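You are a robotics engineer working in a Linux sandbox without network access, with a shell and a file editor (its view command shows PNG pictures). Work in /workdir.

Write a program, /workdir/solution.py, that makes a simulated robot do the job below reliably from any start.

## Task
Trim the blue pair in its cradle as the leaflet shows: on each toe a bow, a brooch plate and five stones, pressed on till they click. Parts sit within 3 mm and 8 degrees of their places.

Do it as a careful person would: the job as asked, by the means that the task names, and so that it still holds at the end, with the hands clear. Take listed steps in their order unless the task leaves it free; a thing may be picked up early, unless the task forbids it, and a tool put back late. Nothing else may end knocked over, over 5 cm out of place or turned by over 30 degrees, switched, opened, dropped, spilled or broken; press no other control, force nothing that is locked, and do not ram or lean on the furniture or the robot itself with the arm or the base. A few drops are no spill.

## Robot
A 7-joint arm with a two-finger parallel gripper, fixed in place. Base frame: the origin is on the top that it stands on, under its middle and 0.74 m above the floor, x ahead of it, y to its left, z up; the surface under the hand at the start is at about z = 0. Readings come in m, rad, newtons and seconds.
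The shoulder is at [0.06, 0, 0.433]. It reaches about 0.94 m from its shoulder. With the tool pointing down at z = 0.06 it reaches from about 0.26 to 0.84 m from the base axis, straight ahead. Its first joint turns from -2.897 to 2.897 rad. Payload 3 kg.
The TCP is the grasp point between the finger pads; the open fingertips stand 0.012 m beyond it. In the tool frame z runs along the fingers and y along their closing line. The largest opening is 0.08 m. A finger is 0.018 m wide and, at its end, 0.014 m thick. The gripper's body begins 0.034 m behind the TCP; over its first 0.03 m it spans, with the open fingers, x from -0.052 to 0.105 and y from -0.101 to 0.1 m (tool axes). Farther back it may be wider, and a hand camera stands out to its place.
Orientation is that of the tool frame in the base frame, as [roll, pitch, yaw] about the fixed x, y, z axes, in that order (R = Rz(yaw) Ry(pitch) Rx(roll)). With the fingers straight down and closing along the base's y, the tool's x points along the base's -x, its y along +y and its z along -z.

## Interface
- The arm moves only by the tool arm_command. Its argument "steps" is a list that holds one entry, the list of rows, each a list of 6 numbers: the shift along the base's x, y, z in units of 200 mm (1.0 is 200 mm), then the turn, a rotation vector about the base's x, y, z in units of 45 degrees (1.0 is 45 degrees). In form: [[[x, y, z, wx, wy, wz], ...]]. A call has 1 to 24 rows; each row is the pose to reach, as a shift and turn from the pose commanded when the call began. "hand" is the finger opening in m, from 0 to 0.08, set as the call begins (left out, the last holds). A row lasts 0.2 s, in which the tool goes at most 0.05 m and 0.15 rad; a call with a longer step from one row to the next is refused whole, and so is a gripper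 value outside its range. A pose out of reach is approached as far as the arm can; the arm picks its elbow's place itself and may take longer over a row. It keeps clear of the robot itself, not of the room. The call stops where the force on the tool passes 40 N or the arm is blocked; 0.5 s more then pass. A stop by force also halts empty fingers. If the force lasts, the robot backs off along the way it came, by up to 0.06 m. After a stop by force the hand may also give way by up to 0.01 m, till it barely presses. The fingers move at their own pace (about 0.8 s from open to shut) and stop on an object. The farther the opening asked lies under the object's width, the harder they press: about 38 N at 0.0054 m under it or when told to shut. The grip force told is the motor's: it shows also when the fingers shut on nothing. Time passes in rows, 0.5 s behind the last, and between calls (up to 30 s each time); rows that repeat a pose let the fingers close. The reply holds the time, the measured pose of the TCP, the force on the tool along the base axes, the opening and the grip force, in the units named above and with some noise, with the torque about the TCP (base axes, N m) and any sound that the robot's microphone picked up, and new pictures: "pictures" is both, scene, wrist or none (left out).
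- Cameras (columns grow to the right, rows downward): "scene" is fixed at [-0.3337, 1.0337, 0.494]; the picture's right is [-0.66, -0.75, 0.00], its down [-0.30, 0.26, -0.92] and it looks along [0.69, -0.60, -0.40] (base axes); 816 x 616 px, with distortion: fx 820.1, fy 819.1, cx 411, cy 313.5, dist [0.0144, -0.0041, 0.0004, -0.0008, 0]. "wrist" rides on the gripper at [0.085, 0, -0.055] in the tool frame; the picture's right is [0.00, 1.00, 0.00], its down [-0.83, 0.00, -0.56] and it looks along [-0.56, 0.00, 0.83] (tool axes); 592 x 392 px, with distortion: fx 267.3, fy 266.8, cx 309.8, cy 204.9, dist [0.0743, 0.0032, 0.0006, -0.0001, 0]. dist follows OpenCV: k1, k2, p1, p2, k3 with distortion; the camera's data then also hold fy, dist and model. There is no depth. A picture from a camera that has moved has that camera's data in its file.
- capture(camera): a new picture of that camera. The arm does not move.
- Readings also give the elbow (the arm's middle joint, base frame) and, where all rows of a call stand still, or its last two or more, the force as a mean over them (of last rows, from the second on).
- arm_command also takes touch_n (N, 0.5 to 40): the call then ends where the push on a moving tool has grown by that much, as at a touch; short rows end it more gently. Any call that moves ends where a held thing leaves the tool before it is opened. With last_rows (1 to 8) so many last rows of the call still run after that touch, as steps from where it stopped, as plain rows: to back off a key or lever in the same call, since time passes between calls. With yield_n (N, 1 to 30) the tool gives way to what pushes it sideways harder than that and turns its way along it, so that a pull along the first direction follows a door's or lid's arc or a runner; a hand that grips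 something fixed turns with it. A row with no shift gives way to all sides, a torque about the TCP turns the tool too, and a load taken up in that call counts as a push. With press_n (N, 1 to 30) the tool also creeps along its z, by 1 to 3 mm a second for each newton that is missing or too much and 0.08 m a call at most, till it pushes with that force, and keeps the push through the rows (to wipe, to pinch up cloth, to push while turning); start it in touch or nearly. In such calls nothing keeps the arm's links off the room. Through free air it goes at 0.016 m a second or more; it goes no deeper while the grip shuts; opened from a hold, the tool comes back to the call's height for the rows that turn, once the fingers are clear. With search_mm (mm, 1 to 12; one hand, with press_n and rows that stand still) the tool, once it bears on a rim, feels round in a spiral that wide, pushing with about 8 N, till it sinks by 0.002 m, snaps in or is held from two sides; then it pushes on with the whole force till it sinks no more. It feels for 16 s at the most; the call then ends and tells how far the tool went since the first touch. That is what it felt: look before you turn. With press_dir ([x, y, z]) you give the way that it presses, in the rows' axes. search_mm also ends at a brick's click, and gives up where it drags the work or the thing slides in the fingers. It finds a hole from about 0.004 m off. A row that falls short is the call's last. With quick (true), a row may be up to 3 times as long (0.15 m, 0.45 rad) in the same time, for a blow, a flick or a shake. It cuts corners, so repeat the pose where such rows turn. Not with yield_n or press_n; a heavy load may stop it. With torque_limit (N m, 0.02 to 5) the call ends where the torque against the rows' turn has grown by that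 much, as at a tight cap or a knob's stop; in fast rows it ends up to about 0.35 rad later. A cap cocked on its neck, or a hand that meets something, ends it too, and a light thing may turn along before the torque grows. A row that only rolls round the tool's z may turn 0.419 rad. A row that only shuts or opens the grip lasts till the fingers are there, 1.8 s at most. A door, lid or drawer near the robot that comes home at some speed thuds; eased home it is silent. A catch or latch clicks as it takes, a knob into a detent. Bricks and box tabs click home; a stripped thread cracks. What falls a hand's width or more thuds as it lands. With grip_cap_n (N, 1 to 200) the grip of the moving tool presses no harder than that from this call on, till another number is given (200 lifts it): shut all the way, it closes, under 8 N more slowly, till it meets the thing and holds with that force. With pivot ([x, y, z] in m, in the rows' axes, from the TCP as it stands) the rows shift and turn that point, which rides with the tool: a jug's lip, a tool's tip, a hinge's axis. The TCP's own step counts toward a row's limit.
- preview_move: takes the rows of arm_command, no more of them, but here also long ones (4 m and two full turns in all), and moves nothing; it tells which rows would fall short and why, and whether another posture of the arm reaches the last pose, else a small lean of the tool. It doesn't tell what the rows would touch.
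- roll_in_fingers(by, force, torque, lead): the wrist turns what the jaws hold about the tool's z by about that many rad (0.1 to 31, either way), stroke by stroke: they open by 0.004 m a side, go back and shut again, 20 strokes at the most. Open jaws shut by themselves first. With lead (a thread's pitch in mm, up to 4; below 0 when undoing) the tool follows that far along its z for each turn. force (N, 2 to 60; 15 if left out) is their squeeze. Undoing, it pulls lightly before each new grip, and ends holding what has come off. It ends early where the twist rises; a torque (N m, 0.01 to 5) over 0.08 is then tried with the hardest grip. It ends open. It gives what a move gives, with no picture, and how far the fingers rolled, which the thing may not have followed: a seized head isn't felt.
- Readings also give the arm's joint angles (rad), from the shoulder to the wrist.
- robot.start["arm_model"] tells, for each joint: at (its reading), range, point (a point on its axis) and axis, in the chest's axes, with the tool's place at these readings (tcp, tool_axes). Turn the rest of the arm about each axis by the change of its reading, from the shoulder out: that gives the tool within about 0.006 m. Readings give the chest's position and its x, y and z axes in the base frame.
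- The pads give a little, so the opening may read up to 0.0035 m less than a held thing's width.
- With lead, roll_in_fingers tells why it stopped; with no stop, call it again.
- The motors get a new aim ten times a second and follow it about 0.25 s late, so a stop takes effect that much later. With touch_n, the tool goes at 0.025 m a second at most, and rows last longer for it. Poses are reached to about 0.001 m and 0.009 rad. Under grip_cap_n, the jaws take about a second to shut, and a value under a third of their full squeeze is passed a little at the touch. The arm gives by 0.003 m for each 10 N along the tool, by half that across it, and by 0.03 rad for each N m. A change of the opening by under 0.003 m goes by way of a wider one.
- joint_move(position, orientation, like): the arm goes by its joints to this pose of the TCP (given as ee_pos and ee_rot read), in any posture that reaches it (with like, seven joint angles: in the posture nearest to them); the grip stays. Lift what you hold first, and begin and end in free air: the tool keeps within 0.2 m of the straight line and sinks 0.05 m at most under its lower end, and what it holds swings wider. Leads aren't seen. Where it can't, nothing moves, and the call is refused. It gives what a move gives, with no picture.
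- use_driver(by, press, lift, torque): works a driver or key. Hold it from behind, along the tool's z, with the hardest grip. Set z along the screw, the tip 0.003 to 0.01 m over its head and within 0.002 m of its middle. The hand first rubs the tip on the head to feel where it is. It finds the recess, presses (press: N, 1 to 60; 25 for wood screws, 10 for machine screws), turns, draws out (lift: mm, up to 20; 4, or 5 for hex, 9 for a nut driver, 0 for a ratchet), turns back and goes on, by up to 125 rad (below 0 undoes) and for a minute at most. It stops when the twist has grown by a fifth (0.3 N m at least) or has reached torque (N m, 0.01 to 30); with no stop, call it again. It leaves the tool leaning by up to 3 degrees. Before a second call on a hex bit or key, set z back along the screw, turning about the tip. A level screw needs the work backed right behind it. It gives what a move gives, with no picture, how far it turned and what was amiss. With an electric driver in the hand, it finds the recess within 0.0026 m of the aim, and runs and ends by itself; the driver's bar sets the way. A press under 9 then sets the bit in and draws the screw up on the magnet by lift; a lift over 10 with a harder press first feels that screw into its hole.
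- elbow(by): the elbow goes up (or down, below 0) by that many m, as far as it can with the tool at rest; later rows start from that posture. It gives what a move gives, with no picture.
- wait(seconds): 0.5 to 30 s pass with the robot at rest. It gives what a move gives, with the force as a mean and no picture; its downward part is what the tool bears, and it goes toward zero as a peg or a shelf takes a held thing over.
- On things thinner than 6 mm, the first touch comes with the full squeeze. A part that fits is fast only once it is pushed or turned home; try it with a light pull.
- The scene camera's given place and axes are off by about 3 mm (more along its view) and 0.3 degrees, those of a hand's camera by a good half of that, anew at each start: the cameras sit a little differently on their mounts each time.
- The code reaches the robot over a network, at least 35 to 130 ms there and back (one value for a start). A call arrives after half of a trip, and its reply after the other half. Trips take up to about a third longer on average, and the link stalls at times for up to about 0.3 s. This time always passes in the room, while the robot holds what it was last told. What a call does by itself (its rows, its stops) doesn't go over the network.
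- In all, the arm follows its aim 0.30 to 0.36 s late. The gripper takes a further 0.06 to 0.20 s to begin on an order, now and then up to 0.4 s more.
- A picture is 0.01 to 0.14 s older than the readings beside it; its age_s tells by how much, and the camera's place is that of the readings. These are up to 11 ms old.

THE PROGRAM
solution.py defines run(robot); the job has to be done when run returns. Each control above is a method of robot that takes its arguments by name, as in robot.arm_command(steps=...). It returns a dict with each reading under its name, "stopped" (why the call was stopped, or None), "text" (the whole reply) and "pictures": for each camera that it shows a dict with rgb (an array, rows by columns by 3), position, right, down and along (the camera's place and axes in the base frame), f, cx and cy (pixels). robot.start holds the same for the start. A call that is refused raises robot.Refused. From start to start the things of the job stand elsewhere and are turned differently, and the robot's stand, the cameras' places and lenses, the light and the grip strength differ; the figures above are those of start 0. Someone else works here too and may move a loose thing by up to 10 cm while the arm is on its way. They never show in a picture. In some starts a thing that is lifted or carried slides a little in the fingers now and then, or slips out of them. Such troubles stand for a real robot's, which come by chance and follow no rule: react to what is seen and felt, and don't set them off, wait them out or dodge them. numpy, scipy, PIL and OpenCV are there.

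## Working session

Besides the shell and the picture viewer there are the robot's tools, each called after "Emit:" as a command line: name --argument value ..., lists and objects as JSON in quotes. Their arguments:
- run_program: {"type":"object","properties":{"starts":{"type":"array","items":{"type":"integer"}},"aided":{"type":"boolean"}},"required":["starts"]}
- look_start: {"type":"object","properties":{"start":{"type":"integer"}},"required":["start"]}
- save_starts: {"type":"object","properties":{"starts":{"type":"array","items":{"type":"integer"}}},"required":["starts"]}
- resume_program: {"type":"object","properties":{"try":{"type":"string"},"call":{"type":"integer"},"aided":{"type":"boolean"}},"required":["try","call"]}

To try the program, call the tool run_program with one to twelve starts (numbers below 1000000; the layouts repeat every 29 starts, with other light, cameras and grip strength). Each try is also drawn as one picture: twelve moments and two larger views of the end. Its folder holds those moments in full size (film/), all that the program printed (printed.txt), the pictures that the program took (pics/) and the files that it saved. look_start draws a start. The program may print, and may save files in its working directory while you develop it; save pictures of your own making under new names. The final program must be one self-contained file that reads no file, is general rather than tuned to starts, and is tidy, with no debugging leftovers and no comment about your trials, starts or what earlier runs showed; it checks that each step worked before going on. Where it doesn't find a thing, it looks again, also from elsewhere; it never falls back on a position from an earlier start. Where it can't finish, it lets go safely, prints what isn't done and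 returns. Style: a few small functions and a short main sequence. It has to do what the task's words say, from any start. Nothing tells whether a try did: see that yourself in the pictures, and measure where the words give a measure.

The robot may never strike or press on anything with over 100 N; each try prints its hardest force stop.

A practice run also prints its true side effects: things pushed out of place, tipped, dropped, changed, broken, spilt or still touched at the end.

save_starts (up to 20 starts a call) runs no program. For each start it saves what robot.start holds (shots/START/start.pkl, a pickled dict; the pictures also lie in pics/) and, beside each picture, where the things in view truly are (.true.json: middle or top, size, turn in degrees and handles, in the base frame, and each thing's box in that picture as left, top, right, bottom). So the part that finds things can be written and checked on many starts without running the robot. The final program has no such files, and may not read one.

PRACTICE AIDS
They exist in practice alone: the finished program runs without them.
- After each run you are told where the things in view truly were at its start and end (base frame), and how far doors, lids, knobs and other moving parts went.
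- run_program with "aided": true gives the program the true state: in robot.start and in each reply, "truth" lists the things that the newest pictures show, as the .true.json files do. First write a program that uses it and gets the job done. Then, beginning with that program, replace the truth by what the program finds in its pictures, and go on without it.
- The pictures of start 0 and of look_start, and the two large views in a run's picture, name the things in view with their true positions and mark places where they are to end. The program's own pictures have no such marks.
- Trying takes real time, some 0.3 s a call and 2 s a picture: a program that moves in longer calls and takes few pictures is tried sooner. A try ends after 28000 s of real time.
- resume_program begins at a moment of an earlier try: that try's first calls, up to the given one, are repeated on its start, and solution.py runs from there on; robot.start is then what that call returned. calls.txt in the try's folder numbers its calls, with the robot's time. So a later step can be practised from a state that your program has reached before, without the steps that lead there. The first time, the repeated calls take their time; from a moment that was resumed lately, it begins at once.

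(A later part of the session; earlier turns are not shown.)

View /workdir/dev/last_035.png

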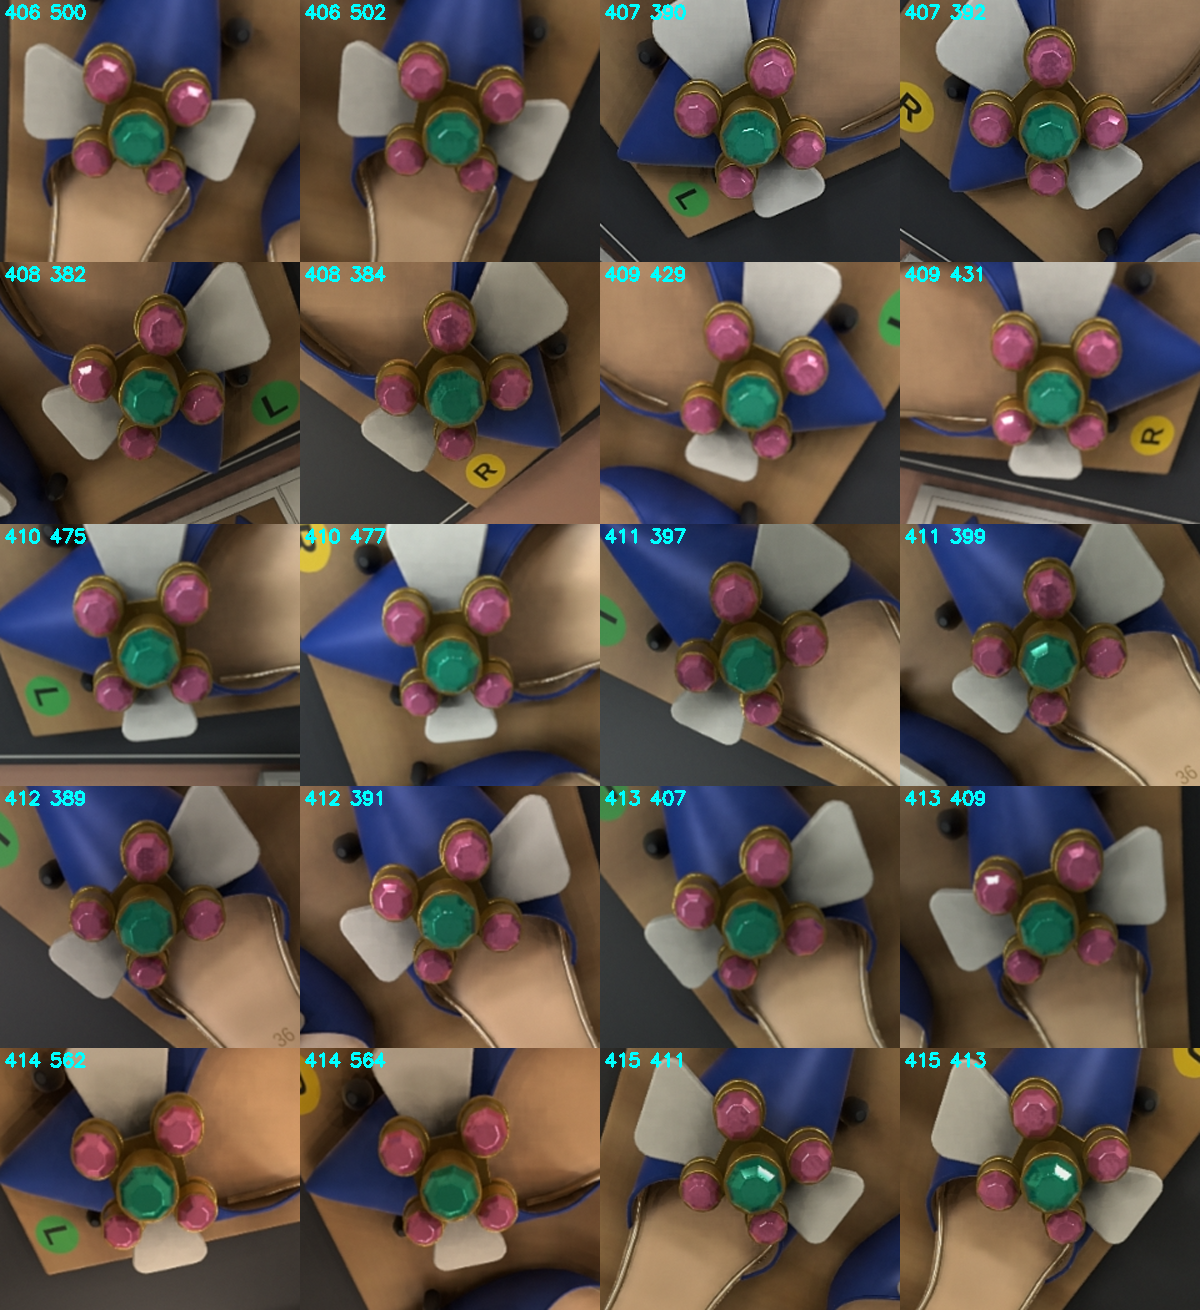

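Emit:
run_program --starts '[416,417,418,419,420,421,422,423,424,425]' --aided false

```text
start 416: the program ran to its end; ended at 834 s after 431 calls; force stops 0; side effects: none; picture: runs/036_start416/film.png
truly, at the start (base frame, m): shoe cradle middle [0.375, 0.22, 0.027], turned -90.0 degrees; blue left shoe middle [0.43, -0.136, 0.063], turned 92.0 degrees; blue right shoe middle [0.368, 0.0, 0.063], turned 90.0 degrees; white bow middle [0.23, 0.58, 0.024], turned -90.0 degrees; gold brooch plate middle [0.373, 0.58, 0.025], turned -90.0 degrees; white bow middle [0.298, 0.58, 0.024], turned -90.0 degrees; gold brooch plate middle [0.447, 0.58, 0.025], turned -90.0 degrees; pink stone middle [0.263, 0.434, 0.015], turned 78.0 degrees; pink stone middle [0.214, 0.655, 0.015], turned -84.0 degrees; pink stone middle [0.458, 0.41, 0.015], turned -97.0 degrees; pink stone middle [0.468, 0.506, 0.015], turned -35.0 degrees; green centre stone middle [0.508, 0.552, 0.018], turned -109.0 degrees; pink stone middle [0.095, 0.551, 0.006], turned -32.0 degrees; pink stone middle [0.411, 0.51, 0.015], turned -29.0 degrees; pink stone middle [0.247, 0.376, 0.015], turned -101.0 degrees; pink stone middle [0.397, 0.674, 0.015], turned 140.0 degrees
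truly, at the end (base frame, m): shoe cradle middle [0.375, 0.22, 0.027], turned -90.0 degrees; blue left shoe middle [0.374, 0.163, 0.081], turned 90.0 degrees; blue right shoe middle [0.374, 0.278, 0.081], turned 90.0 degrees; white bow middle [0.317, 0.162, 0.075], turned -90.0 degrees; gold brooch plate middle [0.317, 0.163, 0.082], turned -179.0 degrees; white bow middle [0.317, 0.278, 0.075], turned -89.0 degrees; gold brooch plate middle [0.317, 0.277, 0.082], turned -180.0 degrees; pink stone middle [0.305, 0.289, 0.087], turned -161.0 degrees; pink stone middle [0.329, 0.289, 0.087], turned -65.0 degrees; pink stone middle [0.329, 0.265, 0.087], turned -96.0 degrees; green centre stone middle [0.318, 0.278, 0.09], turned -124.0 degrees; pink stone middle [0.305, 0.175, 0.087], turned -2.0 degrees; pink stone middle [0.305, 0.151, 0.087], turned -15.0 degrees; pink stone middle [0.329, 0.175, 0.087], turned -129.0 degrees; pink stone middle [0.305, 0.265, 0.087], turned -176.0 degrees; green centre stone middle [0.317, 0.163, 0.09], turned 153.0 degrees
Setback: the fingers did not close on the pink stone
Both shoes are trimmed.

start 417: the program ran to its end; ended at 705 s after 355 calls; force stops 0; side effects: none; picture: runs/036_start417/film.png
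truly, at the start (base frame, m): shoe cradle middle [0.375, 0.22, 0.027], turned -90.0 degrees; blue left shoe middle [0.35, -0.172, 0.063], turned -78.0 degrees; blue right shoe middle [0.368, 0.0, 0.063], turned 90.0 degrees; white bow middle [0.23, 0.58, 0.024], turned -90.0 degrees; gold brooch plate middle [0.373, 0.58, 0.025], turned -90.0 degrees; white bow middle [0.298, 0.58, 0.024], turned -90.0 degrees; gold brooch plate middle [0.447, 0.58, 0.025], turned -90.0 degrees; pink stone middle [0.32, 0.463, 0.015], turned -58.0 degrees; pink stone middle [0.197, 0.385, 0.015], turned 135.0 degrees; pink stone middle [0.257, 0.38, 0.015], turned 106.0 degrees; pink stone middle [0.399, 0.457, 0.015], turned -139.0 degrees; green centre stone middle [0.379, 0.07, 0.018], turned -109.0 degrees; pink stone middle [0.447, 0.378, 0.015], turned -54.0 degrees; pink stone middle [0.455, 0.426, 0.015], turned 28.0 degrees; pink stone middle [-0.005, 0.374, 0.006], turned 93.0 degrees; pink stone middle [0.397, 0.394, 0.015], turned -111.0 degrees
truly, at the end (base frame, m): shoe cradle middle [0.375, 0.22, 0.027], turned -90.0 degrees; blue left shoe middle [0.375, 0.164, 0.081], turned 91.0 degrees; blue right shoe middle [0.373, 0.277, 0.081], turned 90.0 degrees; white bow middle [0.319, 0.163, 0.075], turned -89.0 degrees; gold brooch plate middle [0.319, 0.163, 0.082], turned -180.0 degrees; white bow middle [0.316, 0.277, 0.075], turned -90.0 degrees; gold brooch plate middle [0.316, 0.277, 0.082], turned 180.0 degrees; pink stone middle [0.307, 0.175, 0.087], turned -147.0 degrees; pink stone middle [0.328, 0.265, 0.087], turned 60.0 degrees; pink stone middle [0.331, 0.175, 0.087], turned 77.0 degrees; pink stone middle [0.328, 0.289, 0.087], turned -80.0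 degrees; green centre stone middle [0.316, 0.277, 0.09], turned -95.0 degrees; pink stone middle [0.307, 0.151, 0.087], turned 65.0 degrees; pink stone middle [0.304, 0.265, 0.087], turned 72.0 degrees; pink stone middle [0.304, 0.289, 0.087], turned 35.0 degrees; green centre stone middle [0.319, 0.163, 0.09], turned -60.0 degrees
Both shoes are trimmed.

start 418: the program ran to its end; ended at 784 s after 292 calls; force stops 0; side effects: none; picture: runs/036_start418/film.png
truly, at the start (base frame, m): shoe cradle middle [0.342, 0.226, 0.027], turned -98.0 degrees; blue left shoe middle [0.392, -0.163, 0.063], turned 84.0 degrees; blue right shoe middle [0.391, -0.023, 0.063], turned -92.0 degrees; white bow middle [0.23, 0.58, 0.024], turned -90.0 degrees; gold brooch plate middle [0.373, 0.58, 0.025], turned -90.0 degrees; white bow middle [0.298, 0.58, 0.024], turned -90.0 degrees; gold brooch plate middle [0.447, 0.58, 0.025], turned -90.0 degrees; pink stone middle [0.025, 0.387, 0.006], turned 27.0 degrees; pink stone middle [0.388, 0.656, 0.015], turned 33.0 degrees; pink stone middle [0.186, 0.633, 0.015], turned -29.0 degrees; pink stone middle [0.507, 0.596, 0.015], turned 145.0 degrees; green centre stone middle [0.205, 0.503, 0.018], turned -159.0 degrees; pink stone middle [0.476, 0.673, 0.015], turned 71.0 degrees; pink stone middle [0.22, 0.443, 0.015], turned -164.0 degrees; pink stone middle [0.444, 0.465, 0.015], turned 163.0 degrees; pink stone middle [0.466, 0.413, 0.015], turned -3.0 degrees
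truly, at the end (base frame, m): shoe cradle middle [0.342, 0.226, 0.027], turned -99.0 degrees; blue left shoe middle [0.332, 0.17, 0.081], turned 81.0 degrees; blue right shoe middle [0.331, 0.035, 0.063], turned -102.0 degrees; white bow middle [0.23, 0.58, 0.024], turned -90.0 degrees; gold brooch plate middle [0.373, 0.58, 0.025], turned -90.0 degrees; white bow middle [0.298, 0.58, 0.024], turned -90.0 degrees; gold brooch plate middle [0.447, 0.58, 0.025], turned -90.0 degrees; pink stone middle [0.025, 0.387, 0.006], turned 27.0 degrees; pink stone middle [0.388, 0.656, 0.015], turned 33.0 degrees; pink stone middle [0.186, 0.633, 0.015], turned -29.0 degrees; pink stone middle [0.507, 0.596, 0.015], turned 145.0 degrees; green centre stone middle [0.205, 0.503, 0.018], turned -159.0 degrees; pink stone middle [0.476, 0.673, 0.015], turned 71.0 degrees; pink stone middle [0.22, 0.443, 0.015], turned -164.0 degrees; pink stone middle [0.444, 0.465, 0.015], turned 163.0 degrees; pink stone middle [0.466, 0.413, 0.015], turned -3.0 degrees
Setback: no right shoe was found
Setback: the hand finds no room to grip the right shoe
Setback: the hand finds no room to grip the right shoe
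Setback: the hand finds no room to grip the right shoe
Setback: the hand finds no room to grip the right shoe
Setback: the hand finds no room to grip the right shoe
Setback: the hand finds no room to grip the right shoe
Setback: the hand finds no room to grip the right shoe
Setback: the hand finds no room to grip the right shoe
Setback: the hand finds no room to grip the right shoe
Not done: right shoe, bow on the left shoe, bow on the right shoe, brooch plate on the left shoe, brooch plate on the right shoe, pink stone on the left shoe, pink stone on the left shoe, pink stone on the left shoe, pink stone on the left shoe, pink stone on the right shoe, pink stone on the right shoe, pink stone on the right shoe, pink stone on the right shoe, centre stone on the left shoe, centre stone on the right shoe

start 419: the program ran to its end; ended at 840 s after 424 calls; force stops 0; side effects: none; picture: runs/036_start419/film.png
truly, at the start (base frame, m): shoe cradle middle [0.375, 0.22, 0.027], turned -90.0 degrees; blue left shoe middle [0.378, -0.165, 0.063], turned 95.0 degrees; blue right shoe middle [0.368, 0.0, 0.063], turned 90.0 degrees; white bow middle [0.23, 0.58, 0.024], turned -90.0 degrees; gold brooch plate middle [0.373, 0.58, 0.025], turned -90.0 degrees; white bow middle [0.298, 0.58, 0.024], turned -90.0 degrees; gold brooch plate middle [0.447, 0.58, 0.025], turned -90.0 degrees; pink stone middle [0.339, 0.456, 0.015], turned -64.0 degrees; pink stone middle [0.126, 0.438, 0.007], turned -90.0 degrees; pink stone middle [0.437, 0.68, 0.015], turned 134.0 degrees; pink stone middle [0.225, 0.647, 0.015], turned -15.0 degrees; green centre stone middle [0.344, 0.375, 0.018], turned -66.0 degrees; pink stone middle [0.171, 0.547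, 0.015], turned 9.0 degrees; pink stone middle [0.453, 0.43, 0.015], turned 74.0 degrees; pink stone middle [0.494, 0.378, 0.015], turned -178.0 degrees; pink stone middle [0.211, 0.192, 0.015], turned 42.0 degrees
truly, at the end (base frame, m): shoe cradle middle [0.375, 0.22, 0.027], turned -90.0 degrees; blue left shoe middle [0.373, 0.164, 0.081], turned 91.0 degrees; blue right shoe middle [0.374, 0.277, 0.081], turned 90.0 degrees; white bow middle [0.317, 0.163, 0.075], turned -90.0 degrees; gold brooch plate middle [0.317, 0.163, 0.082], turned -179.0 degrees; white bow middle [0.317, 0.278, 0.075], turned -90.0 degrees; gold brooch plate middle [0.317, 0.277, 0.082], turned -180.0 degrees; pink stone middle [0.328, 0.175, 0.087], turned -123.0 degrees; pink stone middle [0.305, 0.265, 0.087], turned 154.0 degrees; pink stone middle [0.305, 0.289, 0.087], turned 75.0 degrees; pink stone middle [0.329, 0.289, 0.087], turned -74.0 degrees; green centre stone middle [0.316, 0.163, 0.09], turned -125.0 degrees; pink stone middle [0.304, 0.175, 0.087], turned 10.0 degrees; pink stone middle [0.329, 0.265, 0.087], turned 135.0 degrees; pink stone middle [0.305, 0.151, 0.087], turned -159.0 degrees; green centre stone middle [0.317, 0.278, 0.09], turned -16.0 degrees
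Both shoes are trimmed.

start 420: the program ran to its end; ended at 754 s after 376 calls; force stops 0; side effects: none; picture: runs/036_start420/film.png
truly, at the start (base frame, m): shoe cradle middle [0.456, -0.074, 0.027], turned -135.0 degrees; blue left shoe middle [0.279, -0.398, 0.063], turned -124.0 degrees; blue right shoe middle [0.296, -0.225, 0.063], turned 45.0 degrees; white bow middle [0.608, 0.283, 0.024], turned -135.0 degrees; gold brooch plate middle [0.709, 0.182, 0.025], turned -135.0 degrees; white bow middle [0.656, 0.235, 0.024], turned -135.0 degrees; gold brooch plate middle [0.762, 0.129, 0.025], turned -135.0 degrees; pink stone middle [0.483, 0.251, 0.015], turned 62.0 degrees; pink stone middle [0.75, 0.063, 0.015], turned 9.0 degrees; pink stone middle [0.748, 0.27, 0.015], turned 62.0 degrees; pink stone middle [0.7, -0.024, 0.015], turned 114.0 degrees; green centre stone middle [0.56, 0.144, 0.018], turned 46.0 degrees; pink stone middle [0.45, 0.213, 0.015], turned -111.0 degrees; pink stone middle [0.5, 0.208, 0.015], turned -173.0 degrees; pink stone middle [0.407, 0.184, 0.015], turned 139.0 degrees; pink stone middle [0.624, 0.137, 0.015], turned -15.0 degrees
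truly, at the end (base frame, m): shoe cradle middle [0.456, -0.074, 0.027], turned -135.0 degrees; blue left shoe middle [0.415, -0.112, 0.081], turned 46.0 degrees; blue right shoe middle [0.495, -0.033, 0.081], turned 45.0 degrees; white bow middle [0.375, -0.073, 0.075], turned -134.0 degrees; gold brooch plate middle [0.375, -0.073, 0.082], turned 135.0 degrees; white bow middle [0.455, 0.007, 0.075], turned -134.0 degrees; gold brooch plate middle [0.455, 0.007, 0.082], turned 136.0 degrees; pink stone middle [0.375, -0.056, 0.087], turned 94.0 degrees; pink stone middle [0.438, 0.007, 0.087], turned 87.0 degrees; pink stone middle [0.455, -0.01, 0.087], turned -15.0 degrees; pink stone middle [0.454, 0.024, 0.087], turned -126.0 degrees; green centre stone middle [0.375, -0.073, 0.09], turned 1.0 degrees; pink stone middle [0.358, -0.073, 0.087], turned -154.0 degrees; pink stone middle [0.392, -0.073, 0.087], turned 141.0 degrees; pink stone middle [0.375, -0.09, 0.087], turned 18.0 degrees; pink stone middle [0.472, 0.008, 0.087], turned -15.0 degrees
Both shoes are trimmed.

start 421: the program ran to its end; ended at 715 s after 369 calls; force stops 0; side effects: none; picture: runs/036_start421/film.png
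truly, at the start (base frame, m): shoe cradle middle [0.415, -0.096, 0.027], turned -126.0 degrees; blue left shoe middle [0.179, -0.342, 0.063], turned 45.0 degrees; blue right shoe middle [0.26, -0.261, 0.063], turned 45.0 degrees; white bow middle [0.573, 0.247, 0.024], turned -135.0 degrees; gold brooch plate middle [0.674, 0.146, 0.025], turned -135.0 degrees; white bow middle [0.621, 0.199, 0.024], turned -135.0 degrees; gold brooch plate middle [0.726, 0.094, 0.025], turned -135.0 degrees; pink stone middle [0.503, 0.143, 0.015], turned -121.0 degrees; pink stone middle [0.446, 0.147, 0.015], turned -138.0 degrees; pink stone middle [0.602, 0.022, 0.015], turned -84.0 degrees; pink stone middle [0.688, 0.006, 0.015], turned -148.0 degrees; green centre stone middle [0.361, 0.122, 0.018], turned -99.0 degrees; pink stone middle [0.43, 0.229, 0.006], turned 108.0 degrees; pink stone middle [0.485, 0.286, 0.006], turned 97.0 degrees; pink stone middle [0.489, 0.234, 0.015], turned 16.0 degrees; pink stone middle [0.784, 0.158, 0.015], turned 79.0 degrees
truly, at the end (base frame, m): shoe cradle middle [0.415, -0.096, 0.027], turned -126.0 degrees; blue left shoe middle [0.38, -0.14, 0.081], turned 54.0 degrees; blue right shoe middle [0.447, -0.05, 0.081], turned 53.0 degrees; white bow middle [0.334, -0.106, 0.075], turned -126.0 degrees; gold brooch plate middle [0.334, -0.107, 0.082], turned 143.0 degrees; white bow middle [0.402, -0.016, 0.075], turned -127.0 degrees; gold brooch plate middle [0.402, -0.016, 0.082], turned -39.0 degrees; pink stone middle [0.332, -0.09, 0.087], turned -173.0 degrees; pink stone middle [0.404, -0.033, 0.087], turned -176.0 degrees; pink stone middle [0.385, -0.018, 0.087], turned -108.0 degrees; pink stone middle [0.419,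 -0.014, 0.087], turned -98.0 degrees; green centre stone middle [0.334, -0.107, 0.09], turned -149.0 degrees; pink stone middle [0.318, -0.11, 0.087], turned 150.0 degrees; pink stone middle [0.351, -0.105, 0.087], turned -22.0 degrees; pink stone middle [0.4, 0.001, 0.087], turned 25.0 degrees; green centre stone middle [0.401, -0.016, 0.09], turned -99.0 degrees
Both shoes are trimmed.

start 422: the program ran to its end; ended at 809 s after 382 calls; force stops 0; side effects: none; picture: runs/036_start422/film.png
truly, at the start (base frame, m): shoe cradle middle [0.375, 0.27, 0.027], turned -90.0 degrees; blue left shoe middle [0.372, -0.079, 0.063], turned 78.0 degrees; blue right shoe middle [0.368, 0.05, 0.063], turned 90.0 degrees; white bow middle [0.23, 0.63, 0.024], turned -90.0 degrees; gold brooch plate middle [0.373, 0.63, 0.025], turned -90.0 degrees; white bow middle [0.298, 0.63, 0.024], turned -90.0 degrees; gold brooch plate middle [0.447, 0.63, 0.025], turned -90.0 degrees; pink stone middle [0.18, 0.375, 0.015], turned 141.0 degrees; pink stone middle [0.069, 0.499, 0.006], turned 42.0 degrees; pink stone middle [0.216, 0.245, 0.015], turned 159.0 degrees; pink stone middle [0.16, 0.655, 0.015], turned 86.0 degrees; green centre stone middle [0.512, 0.485, 0.018], turned 59.0 degrees; pink stone middle [0.218, 0.444, 0.015], turned 94.0 degrees; pink stone middle [0.491, 0.409, 0.015], turned 141.0 degrees; pink stone middle [0.415, 0.461, 0.015], turned 29.0 degrees; pink stone middle [0.509, 0.604, 0.015], turned 123.0 degrees
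truly, at the end (base frame, m): shoe cradle middle [0.375, 0.27, 0.027], turned -90.0 degrees; blue left shoe middle [0.373, 0.214, 0.081], turned 91.0 degrees; blue right shoe middle [0.373, 0.327, 0.081], turned 90.0 degrees; white bow middle [0.316, 0.213, 0.075], turned -90.0 degrees; gold brooch plate middle [0.317, 0.213, 0.082], turned 0.0 degrees; white bow middle [0.316, 0.327, 0.075], turned -90.0 degrees; gold brooch plate middle [0.317, 0.327, 0.082], turned 0.0 degrees; pink stone middle [0.305, 0.201, 0.087], turned 87.0 degrees; pink stone middle [0.329, 0.315, 0.087], turned 128.0 degrees; pink stone middle [0.305, 0.315, 0.087], turned 131.0 degrees; green centre stone middle [0.317, 0.327, 0.09], turned 44.0 degrees; pink stone middle [0.305, 0.225, 0.087], turned 20.0 degrees; pink stone middle [0.304, 0.339, 0.087], turned 79.0 degrees; pink stone middle [0.329, 0.225, 0.087], turned 119.0 degrees; pink stone middle [0.328, 0.339, 0.087], turned 154.0 degrees; green centre stone middle [0.317, 0.214, 0.09], turned 151.0 degrees
Setback: the arm was stopped: stopped in row 5: the held thing left the tool; the commanded pose is now the measured one
Setback: no centre stone was found
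Both shoes are trimmed.

start 423: the program ran to its end; ended at 666 s after 331 calls; force stops 0; side effects: none; picture: runs/036_start423/film.png
truly, at the start (base frame, m): shoe cradle middle [0.375, 0.32, 0.027], turned -90.0 degrees; blue left shoe middle [0.413, -0.007, 0.063], turned 84.0 degrees; blue right shoe middle [0.368, 0.1, 0.063], turned 90.0 degrees; white bow middle [0.23, 0.68, 0.024], turned -90.0 degrees; gold brooch plate middle [0.373, 0.68, 0.025], turned -90.0 degrees; white bow middle [0.298, 0.68, 0.024], turned -90.0 degrees; gold brooch plate middle [0.447, 0.68, 0.025], turned -90.0 degrees; pink stone middle [0.38, 0.546, 0.015], turned 108.0 degrees; pink stone middle [0.273, 0.552, 0.015], turned 31.0 degrees; pink stone middle [0.188, 0.442, 0.015], turned 148.0 degrees; pink stone middle [0.511, 0.602, 0.015], turned 95.0 degrees; green centre stone middle [0.31, 0.476, 0.018], turned 147.0 degrees; pink stone middle [0.339, 0.745, 0.015], turned 136.0 degrees; pink stone middle [0.467, 0.565, 0.015], turned 169.0 degrees; pink stone middle [0.201, 0.242, 0.015], turned -92.0 degrees; pink stone middle [0.441, 0.623, 0.015], turned 60.0 degrees
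truly, at the end (base frame, m): shoe cradle middle [0.375, 0.32, 0.027], turned -90.0 degrees; blue left shoe middle [0.374, 0.264, 0.081], turned 91.0 degrees; blue right shoe middle [0.374, 0.376, 0.081], turned 90.0 degrees; white bow middle [0.317, 0.263, 0.075], turned -89.0 degrees; gold brooch plate middle [0.317, 0.264, 0.082], turned -1.0 degrees; white bow middle [0.317, 0.377, 0.075], turned -90.0 degrees; gold brooch plate middle [0.318, 0.377, 0.082], turned 1.0 degrees; pink stone middle [0.305, 0.252, 0.087], turned -9.0 degrees; pink stone middle [0.306, 0.276, 0.087], turned 162.0 degrees; pink stone middle [0.33, 0.365, 0.087], turned -145.0 degrees; green centre stone middle [0.318, 0.264, 0.09], turned 103.0 degrees; pink stone middle [0.33, 0.389, 0.087], turned 168.0 degrees; pink stone middle [0.306, 0.389, 0.087], turned 108.0 degrees; pink stone middle [0.33, 0.275, 0.087], turned -31.0 degrees; pink stone middle [0.306, 0.365, 0.087], turned 62.0 degrees; green centre stone middle [0.317, 0.376, 0.09], turned -13.0 degrees
Both shoes are trimmed.

start 424: the program ran to its end; ended at 759 s after 374 calls; force stops 0; side effects: none; picture: runs/036_start424/film.png
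truly, at the start (base frame, m): shoe cradle middle [0.491, -0.039, 0.027], turned -135.0 degrees; blue left shoe middle [0.201, -0.269, 0.063], turned 41.0 degrees; blue right shoe middle [0.325, -0.17, 0.063], turned -122.0 degrees; white bow middle [0.643, 0.318, 0.024], turned -135.0 degrees; gold brooch plate middle [0.745, 0.217, 0.025], turned -135.0 degrees; white bow middle [0.692, 0.27, 0.024], turned -135.0 degrees; gold brooch plate middle [0.797, 0.165, 0.025], turned -135.0 degrees; pink stone middle [0.73, 0.057, 0.015], turned -44.0 degrees; pink stone middle [0.438, 0.185, 0.015], turned -126.0 degrees; pink stone middle [0.691, 0.405, 0.015], turned -47.0 degrees; pink stone middle [0.619, 0.257, 0.015], turned 69.0 degrees; green centre stone middle [0.787, 0.059, 0.018], turned -67.0 degrees; pink stone middle [0.542, 0.295, 0.015], turned 71.0 degrees; pink stone middle [0.564, 0.093, 0.015], turned 32.0 degrees; pink stone middle [0.463, 0.23, 0.015], turned 71.0 degrees; pink stone middle [0.734, 0.322, 0.015], turned 166.0 degrees
truly, at the end (base frame, m): shoe cradle middle [0.491, -0.039, 0.027], turned -135.0 degrees; blue left shoe middle [0.45, -0.077, 0.081], turned 45.0 degrees; blue right shoe middle [0.531, 0.002, 0.081], turned 45.0 degrees; white bow middle [0.41, -0.038, 0.075], turned -134.0 degrees; gold brooch plate middle [0.41, -0.038, 0.082], turned -45.0 degrees; white bow middle [0.491, 0.043, 0.075], turned -135.0 degrees; gold brooch plate middle [0.491, 0.042, 0.082], turned -48.0 degrees; pink stone middle [0.49, 0.025, 0.087], turned -62.0 degrees; pink stone middle [0.427, -0.038, 0.087], turned -68.0 degrees; pink stone middle [0.492, 0.059, 0.087], turned 56.0 degrees; pink stone middle [0.474, 0.043, 0.087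], turned 110.0 degrees; green centre stone middle [0.491, 0.043, 0.09], turned -100.0 degrees; pink stone middle [0.41, -0.021, 0.087], turned 12.0 degrees; pink stone middle [0.41, -0.055, 0.087], turned -74.0 degrees; pink stone middle [0.393, -0.038, 0.087], turned 89.0 degrees; pink stone middle [0.508, 0.041, 0.087], turned -135.0 degrees
Both shoes are trimmed.

start 425: the program ran to its end; ended at 776 s after 368 calls; force stops 0; side effects: none; picture: runs/036_start425/film.png
truly, at the start (base frame, m): shoe cradle middle [0.375, 0.27, 0.027], turned -90.0 degrees; blue left shoe middle [0.368, -0.065, 0.063], turned 90.0 degrees; blue right shoe middle [0.408, 0.042, 0.063], turned 85.0 degrees; white bow middle [0.23, 0.63, 0.024], turned -90.0 degrees; gold brooch plate middle [0.373, 0.63, 0.025], turned -90.0 degrees; white bow middle [0.298, 0.63, 0.024], turned -90.0 degrees; gold brooch plate middle [0.447, 0.63, 0.025], turned -90.0 degrees; pink stone middle [0.455, 0.489, 0.015], turned 121.0 degrees; pink stone middle [0.182, 0.39, 0.015], turned 34.0 degrees; pink stone middle [0.493, 0.426, 0.015], turned -161.0 degrees; pink stone middle [0.44, 0.41, 0.015], turned 11.0 degrees; green centre stone middle [0.21, 0.707, 0.018], turned 60.0 degrees; pink stone middle [0.141, 0.569, 0.006], turned -46.0 degrees; pink stone middle [0.508, 0.614, 0.015], turned -114.0 degrees; pink stone middle [0.512, 0.473, 0.015], turned 146.0 degrees; pink stone middle [0.383, 0.689, 0.015], turned 176.0 degrees
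truly, at the end (base frame, m): shoe cradle middle [0.375, 0.27, 0.027], turned -90.0 degrees; blue left shoe middle [0.372, 0.214, 0.081], turned 90.0 degrees; blue right shoe middle [0.372, 0.326, 0.081], turned 90.0 degrees; white bow middle [0.316, 0.213, 0.075], turned -90.0 degrees; gold brooch plate middle [0.316, 0.214, 0.082], turned -3.0 degrees; white bow middle [0.316, 0.326, 0.075], turned -90.0 degrees; gold brooch plate middle [0.315, 0.327, 0.082], turned 1.0 degrees; pink stone middle [0.304, 0.314, 0.087], turned 142.0 degrees; pink stone middle [0.303, 0.203, 0.087], turned -164.0 degrees; pink stone middle [0.328, 0.225, 0.087], turned 7.0 degrees; green centre stone middle [0.315, 0.327, 0.09], turned 15.0 degrees; pink stone middle [0.304, 0.227, 0.087], turned -93.0 degrees; pink stone middle [0.328, 0.315, 0.087], turned 5.0 degrees; pink stone middle [0.303, 0.338, 0.087], turned -108.0 degrees; pink stone middle [0.327, 0.339, 0.087], turned 103.0 degrees; green centre stone middle [0.316, 0.214, 0.09], turned 98.0 degrees
Setback: no pink stone was found
Both shoes are trimmed.
```

View /workdir/runs/036_start418/film.png

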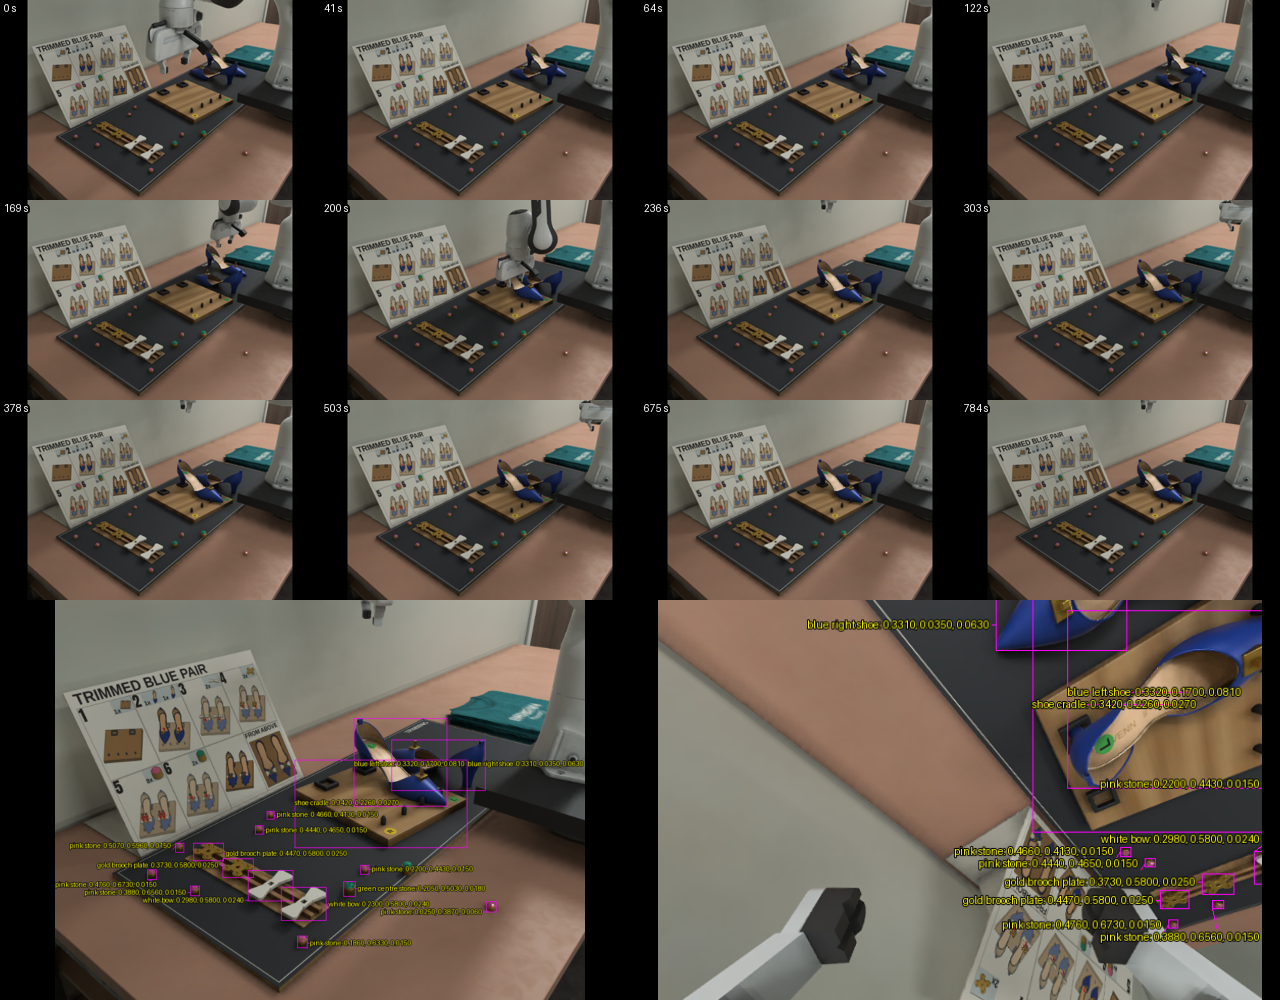

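```bash
cd /workdir; cmp solution.py runs/036_start418/solution.py && echo same; ls runs/036_start418/pics | grep png | tr '\n' ' '; grep -v preview runs/036_start418/calls.txt | head -70 | tr '\n' ';'; ls dev
```

```text
same
000_scene.png 000_wrist.png 003_wrist.png 007_wrist.png 010_wrist.png 015_wrist.png 018_wrist.png 021_wrist.png 026_wrist.png 030_wrist.png 034_wrist.png 041_wrist.png 044_wrist.png 052_wrist.png 056_wrist.png 060_wrist.png 062_wrist.png 066_wrist.png 068_wrist.png 073_wrist.png 077_wrist.png 094_wrist.png 097_wrist.png 100_wrist.png 105_wrist.png 108_wrist.png 116_wrist.png 119_wrist.png 123_wrist.png 126_wrist.png 129_wrist.png 138_wrist.png 142_wrist.png 145_wrist.png 149_wrist.png 153_wrist.png 156_wrist.png 160_wrist.png 163_wrist.png 166_wrist.png 174_wrist.png 177_wrist.png 181_wrist.png 184_wrist.png 187_wrist.png 196_wrist.png 199_wrist.png 203_wrist.png 206_wrist.png 209_wrist.png 217_wrist.png 221_wrist.png 224_wrist.png 228_wrist.png 231_wrist.png 234_wrist.png 238_wrist.png 241_wrist.png 244_wrist.png 251_wrist.png 254_wrist.png 258_wrist.png 261_wrist.png 264_wrist.png 272_wrist.png 275_wrist.png 279_wrist.png 282_wrist.png 285_wrist.png 293_wrist.png 296_wrist.png 300_wrist.png 304_wrist.png 307_wrist.png 310_wrist.png 314_wrist.png 317_wrist.png 320_wrist.png 3 4.2 s arm_command;6 8.4 s arm_command;9 11.0 s arm_command;12 45.1 s arm_command;15 50.1 s arm_command;17 54.9 s arm_command;20 59.8 s arm_command;21 63.7 s arm_command;24 66.3 s arm_command;27 100.2 s arm_command;28 102.7 s arm_command;29 104.0 s elbow;30 106.5 s joint_move;33 111.3 s arm_command;35 113.3 s arm_command;36 115.0 s arm_command;37 116.5 s arm_command;38 121.6 s arm_command;39 123.0 s joint_move;42 127.5 s arm_command;45 130.2 s arm_command;48 164.1 s arm_command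;50 168.7 s arm_command;53 170.9 s arm_command;55 173.9 s arm_command;56 175.3 s arm_command;57 176.6 s arm_command;58 179.9 s arm_command;59 182.0 s arm_command;60 183.8 s arm_command;63 189.7 s arm_command;64 191.1 s arm_command;65 192.4 s arm_command;66 195.2 s arm_command;67 196.7 s arm_command;68 197.9 s arm_command;69 200.4 s arm_command;70 201.9 s arm_command;71 203.2 s arm_command;72 206.3 s arm_command;73 207.8 s arm_command;74 210.9 s arm_command;77 213.1 s arm_command;80 215.4 s arm_command;83 218.2 s arm_command;86 222.5 s arm_command;87 226.0 s arm_command;90 228.1 s arm_command;91 229.9 s arm_command;92 231.5 s arm_command;93 236.1 s arm_command;94 238.2 s joint_move;97 242.2 s arm_command;100 244.9 s arm_command;103 276.7 s arm_command;106 283.4 s arm_command;109 285.5 s arm_command;110 287.3 s arm_command;111 288.9 s arm_command;112 293.6 s arm_command;113 295.4 s elbow;114 297.6 s joint_move;117 303.4 s arm_command;120 309.7 s arm_command;123 313.3 s arm_command;126 317.5 s arm_command;127 321.0 s arm_command;130 324.7 s arm_command;133 328.7 s arm_command;136 362.5 s arm_command;b.sh
base.py
cam.py
chk.py
creep.py
e1.py
e10.py
e2.py
e27.py
e28.py
e29.py
e3.py
e4.py
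e5.py
e6.py
e7.py
e8.py
e9.py
ed.py
exp_flip.py
exp_play.py
fit0.py
inject.py
inject2.py
inject3.py
j.py
last.py
last_035.png
lib.py
lint.py
log.py
m004.npy
m1.py
m2.py
m3.py
m4.py
m5.py
m6.py
n1.py
n2.py
n3.py
n4.py
n5.py
o.sh
only_shoes.py
s1.py
s2.py
s3.py
s4.py
sheet.py
t035.txt
t1.py
t10.py
t11.py
t2.py
t3.py
t4.py
t5.py
t6.py
t7.py
t8.py
t9.py
u1.py
u2.py
u3.py
u4.py
u5.py
u6.py
u7.py
u8.py
w1.py
w2.py
w3.py
w4.py
w5.py
w6.py
x1.py
x2.py
x3.py
x4.py
x5.py
y1.py
y2.py
y3.py
z1.py
z10.py
z11.py
z12.py
z13.py
z14.py
z15.py
z16.py
z17.py
z18.py
z2.py
z3.py
z4.py
z5.py
z6.py
z7.py
z8.py
z9.py
```

```bash
cd /workdir && cat dev/z7.py | head -70; cat dev/log.py; cat dev/inject3.py; cat runs/036_start418/pics/000_wrist.json
```

```text
import sys; sys.path.insert(0,'/workdir/dev')
from x1 import *
# smoke test of the handling with a perfect arm
b,F=mk(28); cr=b.loose(CRADLE)[0]; cst=Step('c',CRADLE); cst.part=cr; S=leaflet_steps(cst)
st=b.arm.reply
class R:
    class Refused(Exception): pass
    def preview_move(s,steps): return dict(text='')
    def arm_command(s,steps,pictures='none',**k):
        rows=np.array(steps[0]); d=np.diff(np.vstack([np.zeros(6),rows]),axis=0)
        assert len(rows)<=24 and norm(d[:,:3],axis=1).max()*200<=50 and np.radians(norm(d[:,3:],axis=1).max()*45)<=0.16,d
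        a=b.arm.aim; p=frame(Rotation.from_rotvec(rows[-1,3:]*45,degrees=True).as_matrix()@a[:3,:3],a[:3,3]+200*rows[-1,:3])
        r=dict(b.arm.reply); r['ee_pos']=p[:3,3]/1000; r['ee_rot']=Rotation.from_matrix(p[:3,:3]*(-1,1,-1)).as_euler('xyz'); r['stopped']=None; r['text']=''
        j=list(r['joint angles']); j[6]=-np.radians(wrapped(polar(p)[3],-135)); r['joint angles']=j
        if 'hand' in k: r['grip_width']=k['hand'] or r['grip_width']-0.008
        return r
b.arm.robot=R()
b.forget(b.loose(*SHOES,BOW,PLATE))
for s in S: s.part=Thing(s.kind,s.slot@pose(yaw=12*(s.kind in(PLATE,BOW))),s.host.part); b.things.append(s.part)
g=straighten.__globals__
g['fit']=lambda shape,place,*a,**k:(place,1.0-0.01*abs(wrapped(4*(heading(place)-heading(cr.place)))/4))
straighten(b,[s.part for s in S[2:6]],1.2,3.5,0); print([round(askew(b,s.part)) for s in S[2:6]])
for s in S[2:6]:
    s.part.local=s.slot@pose(yaw=13); set_true(b,s.part,1.2)
print(examine_small(b,Thing(PINK_STONE,pose(400,-700,0))) if 0 else '', examine_small(b,Thing(PINK_STONE,F@pose(100,300,0))))
b.arm.clicks=0
b.arm.robot.joint_move=lambda **k:(print(k),b.arm.reply)[1]; b.arm.robot.elbow=lambda **k:b.arm.reply
for s in (S[6],S[9],S[15]): push_home(b,s.part); print(six(inv(s.part.place)@b.arm.place))
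b.withdraw()
p=Thing(GREEN_STONE,F@pose(240,500,9)); b.things.append(p); g['see_load']=lambda a:a.load.local; b.failed.append(pose()); pick(b,p,S[15].site); print(six(b.arm.place))
try: seat(b,S[15].site)
except Setback as e: print(e)
recover(b); set_down(b); print(six(p.place))
b.arm.load=None; put(b,pose(230.3,12.1,59.8,150,-15)); b.arm.follow(b.route(pose(400,200,60))); print(six(b.arm.place))


# ---- dev logging
import warnings as _w; _w.simplefilter('ignore')
import pickle as _pk, sys as _sys, time as _time, functools as _ft
_out = None; _tap = None
def _say(*a):
    _out.write(f"[{len(_tap.log)-1} {_tap.log[-1][2].get('t', 0):.0f}] " + ' '.join(str(x) for x in a) + '\n'); _out.flush()
def _six(p): return np.round(np.r_[p[:3, 3], angles(p)], 1).tolist()
class _Tap:
    def __init__(s, robot):
        s._r = robot; s.start = robot.start; s.Refused = robot.Refused; s.log = [('start', {}, s._slim(robot.start))]; s.n = 0
    @staticmethod
    def _slim(r):
        r = dict(r); P = r.get('pictures') or {}
        r['pictures'] = {k: dict(p, rgb=cv2.imencode('.png', p['rgb'])[1]) for k, p in P.items()}
        if 'truth' in r: r['text'] = '\n'.join(l for l in r['text'].split('\n') if not l.startswith('truth'))
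        return r
    def __getattr__(s, name):
        def call(**kw):
            r = getattr(s._r, name)(**kw); s.log.append((name, kw, s._slim(r)))
            if name == 'arm_command':
                x = [l[:110] for l in r['text'].split('\n') if l.startswith(('heard', 'the tool went', 'out of reach'))]
                if r['stopped'] or x or 'press_n' in kw: _say('    .', (r['stopped'] or '')[:70], x, 'z', round(1000 * r['ee_pos'][2], 1), 'F', r['wrist_force'], 'w', r['grip_width'])
            elif name == 'preview_move' and 'fall short' in r['text']: _say('    preview', r['text'][:100].replace('\n', ' '))
            elif name in ('joint_move', 'elbow'): _say('   ', name, s.log[-2][2].get('joint angles'), r['joint angles'])
            return r
        return call
def _trace(name, show):
    f = globals()[name]
    @_ft.wraps(f)
    def g(*a, **k):
        t = _time.process_time()
        try: r = f(*a, **k)
        except Setback as e:
            if not getattr(e, 'said', 0): _say('SETBACK in', name, e); e.said = 1
            raise
        m = show(r, *a, **k)
        if m is not None: _say(name, m, f'({_time.process_time()-t:.0f}s)' if _time.process_time() - t > 2 else '')
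        return r
    globals()[name] = g
def _things(b, *a): return '; '.join(f'{t.kind.name[:5]} {np.round(t.place[:3,3]).astype(int).tolist()} {heading(t.place):.0f} s{t.score:.2f}' for t in b.things[1:] if t.parent is None and t.score > 0.36)
_depth = [0]
_fit = fit
def fit(shape, place, views, slack, *a, **k):
    r = _fit(shape, place, views, slack, *a, **k); who = _sys._getframe(1).f_code.co_name
    _tap.log[-1][1].setdefault('fits', []).append((who, shape.astype(np.float32), place, r[0], r[1], views[-1].eye))
    if who not in ('sightings', 'examine_small', 'leaning_pose', '<listcomp>', '<genexpr>'): _say('   fit', who, _six(inv(place) @ r[0]), f'q{r[1]:.2f}')
    return r
_trace('take_stock', lambda r, b, v: _things(b))
_trace('calibrate', lambda r, b: _six(b.arm.mount))
_trace('sightings', lambda r, *a: [(t.kind.name[:5], np.round(t.middle, 1).tolist(), round(tilt(t.place)), round(float(t.score), 2)) for t in r])
_trace('locate', lambda r, b, k: (k.name, _six(r.place)))
_trace('pick', lambda r, b, p, s=None: (_six(inv(p.local)), 'w', round(b.arm.width, 1), 'polar', np.round(b.arm.polar(b.arm.place)).tolist(), 'grip', b.arm.reply['grip_force']))
_trace('check_load', lambda r, a: ('SLID', _six(inv(a.load.local))) if r else None)
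for _n in ('verify_shoe', 'verify_trimming'): _trace(_n, lambda r, b, p, s: 'FAILED' if r is None else _six(inv(s.host.part.place) @ r))
_trace('set_down', lambda r, b: _six(b.arm.place))
_trace('seat', lambda r, b, s: (_six(s), 'hand', _six(b.arm.place), 'twist', round(b.arm.wrist)))
_trace('do_step', lambda r, b, s, a: 'DONE %d %s' % (sum(x.part is not None for x in s), b.things and [x.name for x in s if x.part][-1]))
_off = lambda b, p: np.round((inv(b.loose(CRADLE)[0].place)[:3, :3] @ (p.place - due_place(b, p))[:3, 3])[:2], 1).tolist()
_trace('set_true', lambda r, b, p, l: (p.kind.name, round(float(askew(b, p)), 1), _off(b, p), 'F', b.arm.force.tolist())); _trace('straighten', lambda r, b, P, l, m, a: ([round(float(askew(b, p)), 1) for p in P], [_off(b, p) for p in P[2:]])); _trace('push_home', lambda r, b, s: (s.kind.name, b.arm.clicks))
_trace('hemmed_in', lambda r, b, s, h: _six(s.place) if r else None); _trace('explore', lambda r, b, a: 'DONE'); _trace('recover', lambda r, b: ''); _trace('survey', lambda r, b, **k: None)
_run = run
def run(robot):
    global _out, _tap
    _out = open('out.txt', 'w'); _tap = _Tap(robot)
    globals()['print'] = lambda *a: _say('PRINT', *a) if str(a[0]).startswith('Setback') else _sys.stdout.write(' '.join(map(str, a))[:70] + '\n')
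    try: _run(_tap)
    finally:
        _pk.dump(_tap.log, open('tap.pkl', 'wb')); print('cpu', round(_time.process_time()), 'calls', len(_tap.log))


_rng = np.random.default_rng()
_P = {'left shoe': 0.25, 'right shoe': 0.25, 'bow': 0.7, 'brooch plate': 0.7, 'pink stone': 0, 'centre stone': 0}
_drops = {}
_travel = Arm.travel
def _tr(self, path, opening=None, picture=False):
    if self.load and picture and len(path) > 6 and _drops.get(self.load.kind.name, 0) < 2 and _rng.random() < _P[self.load.kind.name]:
        k = int(_rng.integers(1, len(path) - 1)); _drops[self.load.kind.name] = _drops.get(self.load.kind.name, 0) + 1
        self.follow(path[:k]); _say('DROP', self.load.kind.name, _six(self.load.place), k, len(path))
        self.follow(path[k:k + 2], min(80, self.width + 4)); self.grip(0); self.mind_load()
        path = path[k + 1:]
    _travel(self, path, opening, picture)
Arm.travel = _tr
ATTEMPTS = 6
_trace('leaning_pose', lambda r, v, k, p: (k.name, _six(r[0]), round(tilt(r[0])), round(float(r[1]), 2)))
def trim(bench, steps):
    stage = steps[:6]
    while any(step.part is None for step in stage):
        if not persist(bench, do_step, stage):
            return [step.name for step in stage if step.part is None]
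    return []
{"position": [0.1455, 0.4763, 0.3196], "right": [0.0, 1.0, -0.0007], "down": [0.827, 0.0004, 0.5622], "along": [0.5622, -0.0005, -0.827], "f": 267.3, "cx": 309.8, "cy": 204.9, "fy": 266.8, "dist": [0.0743, 0.0032, 0.0006, -0.0001, 0], "model": "radial", "age_s": 0.094}
```

```bash
cd /workdir && python3 - <<'EOF'
import cv2, numpy as np
ims=[cv2.imread(f'runs/036_start418/pics/{n}_wrist.png') for n in ('026','034','041','052','056','105','108','123','126')]
for im,n in zip(ims,('026','034','041','052','056','105','108','123','126')): cv2.putText(im,n,(4,20),0,0.7,(255,255,0),2)
cv2.imwrite('dev/v418.png',np.vstack([np.hstack(ims[i:i+3]) for i in (0,3,6)]))
EOF
```

```text
(no output)
```

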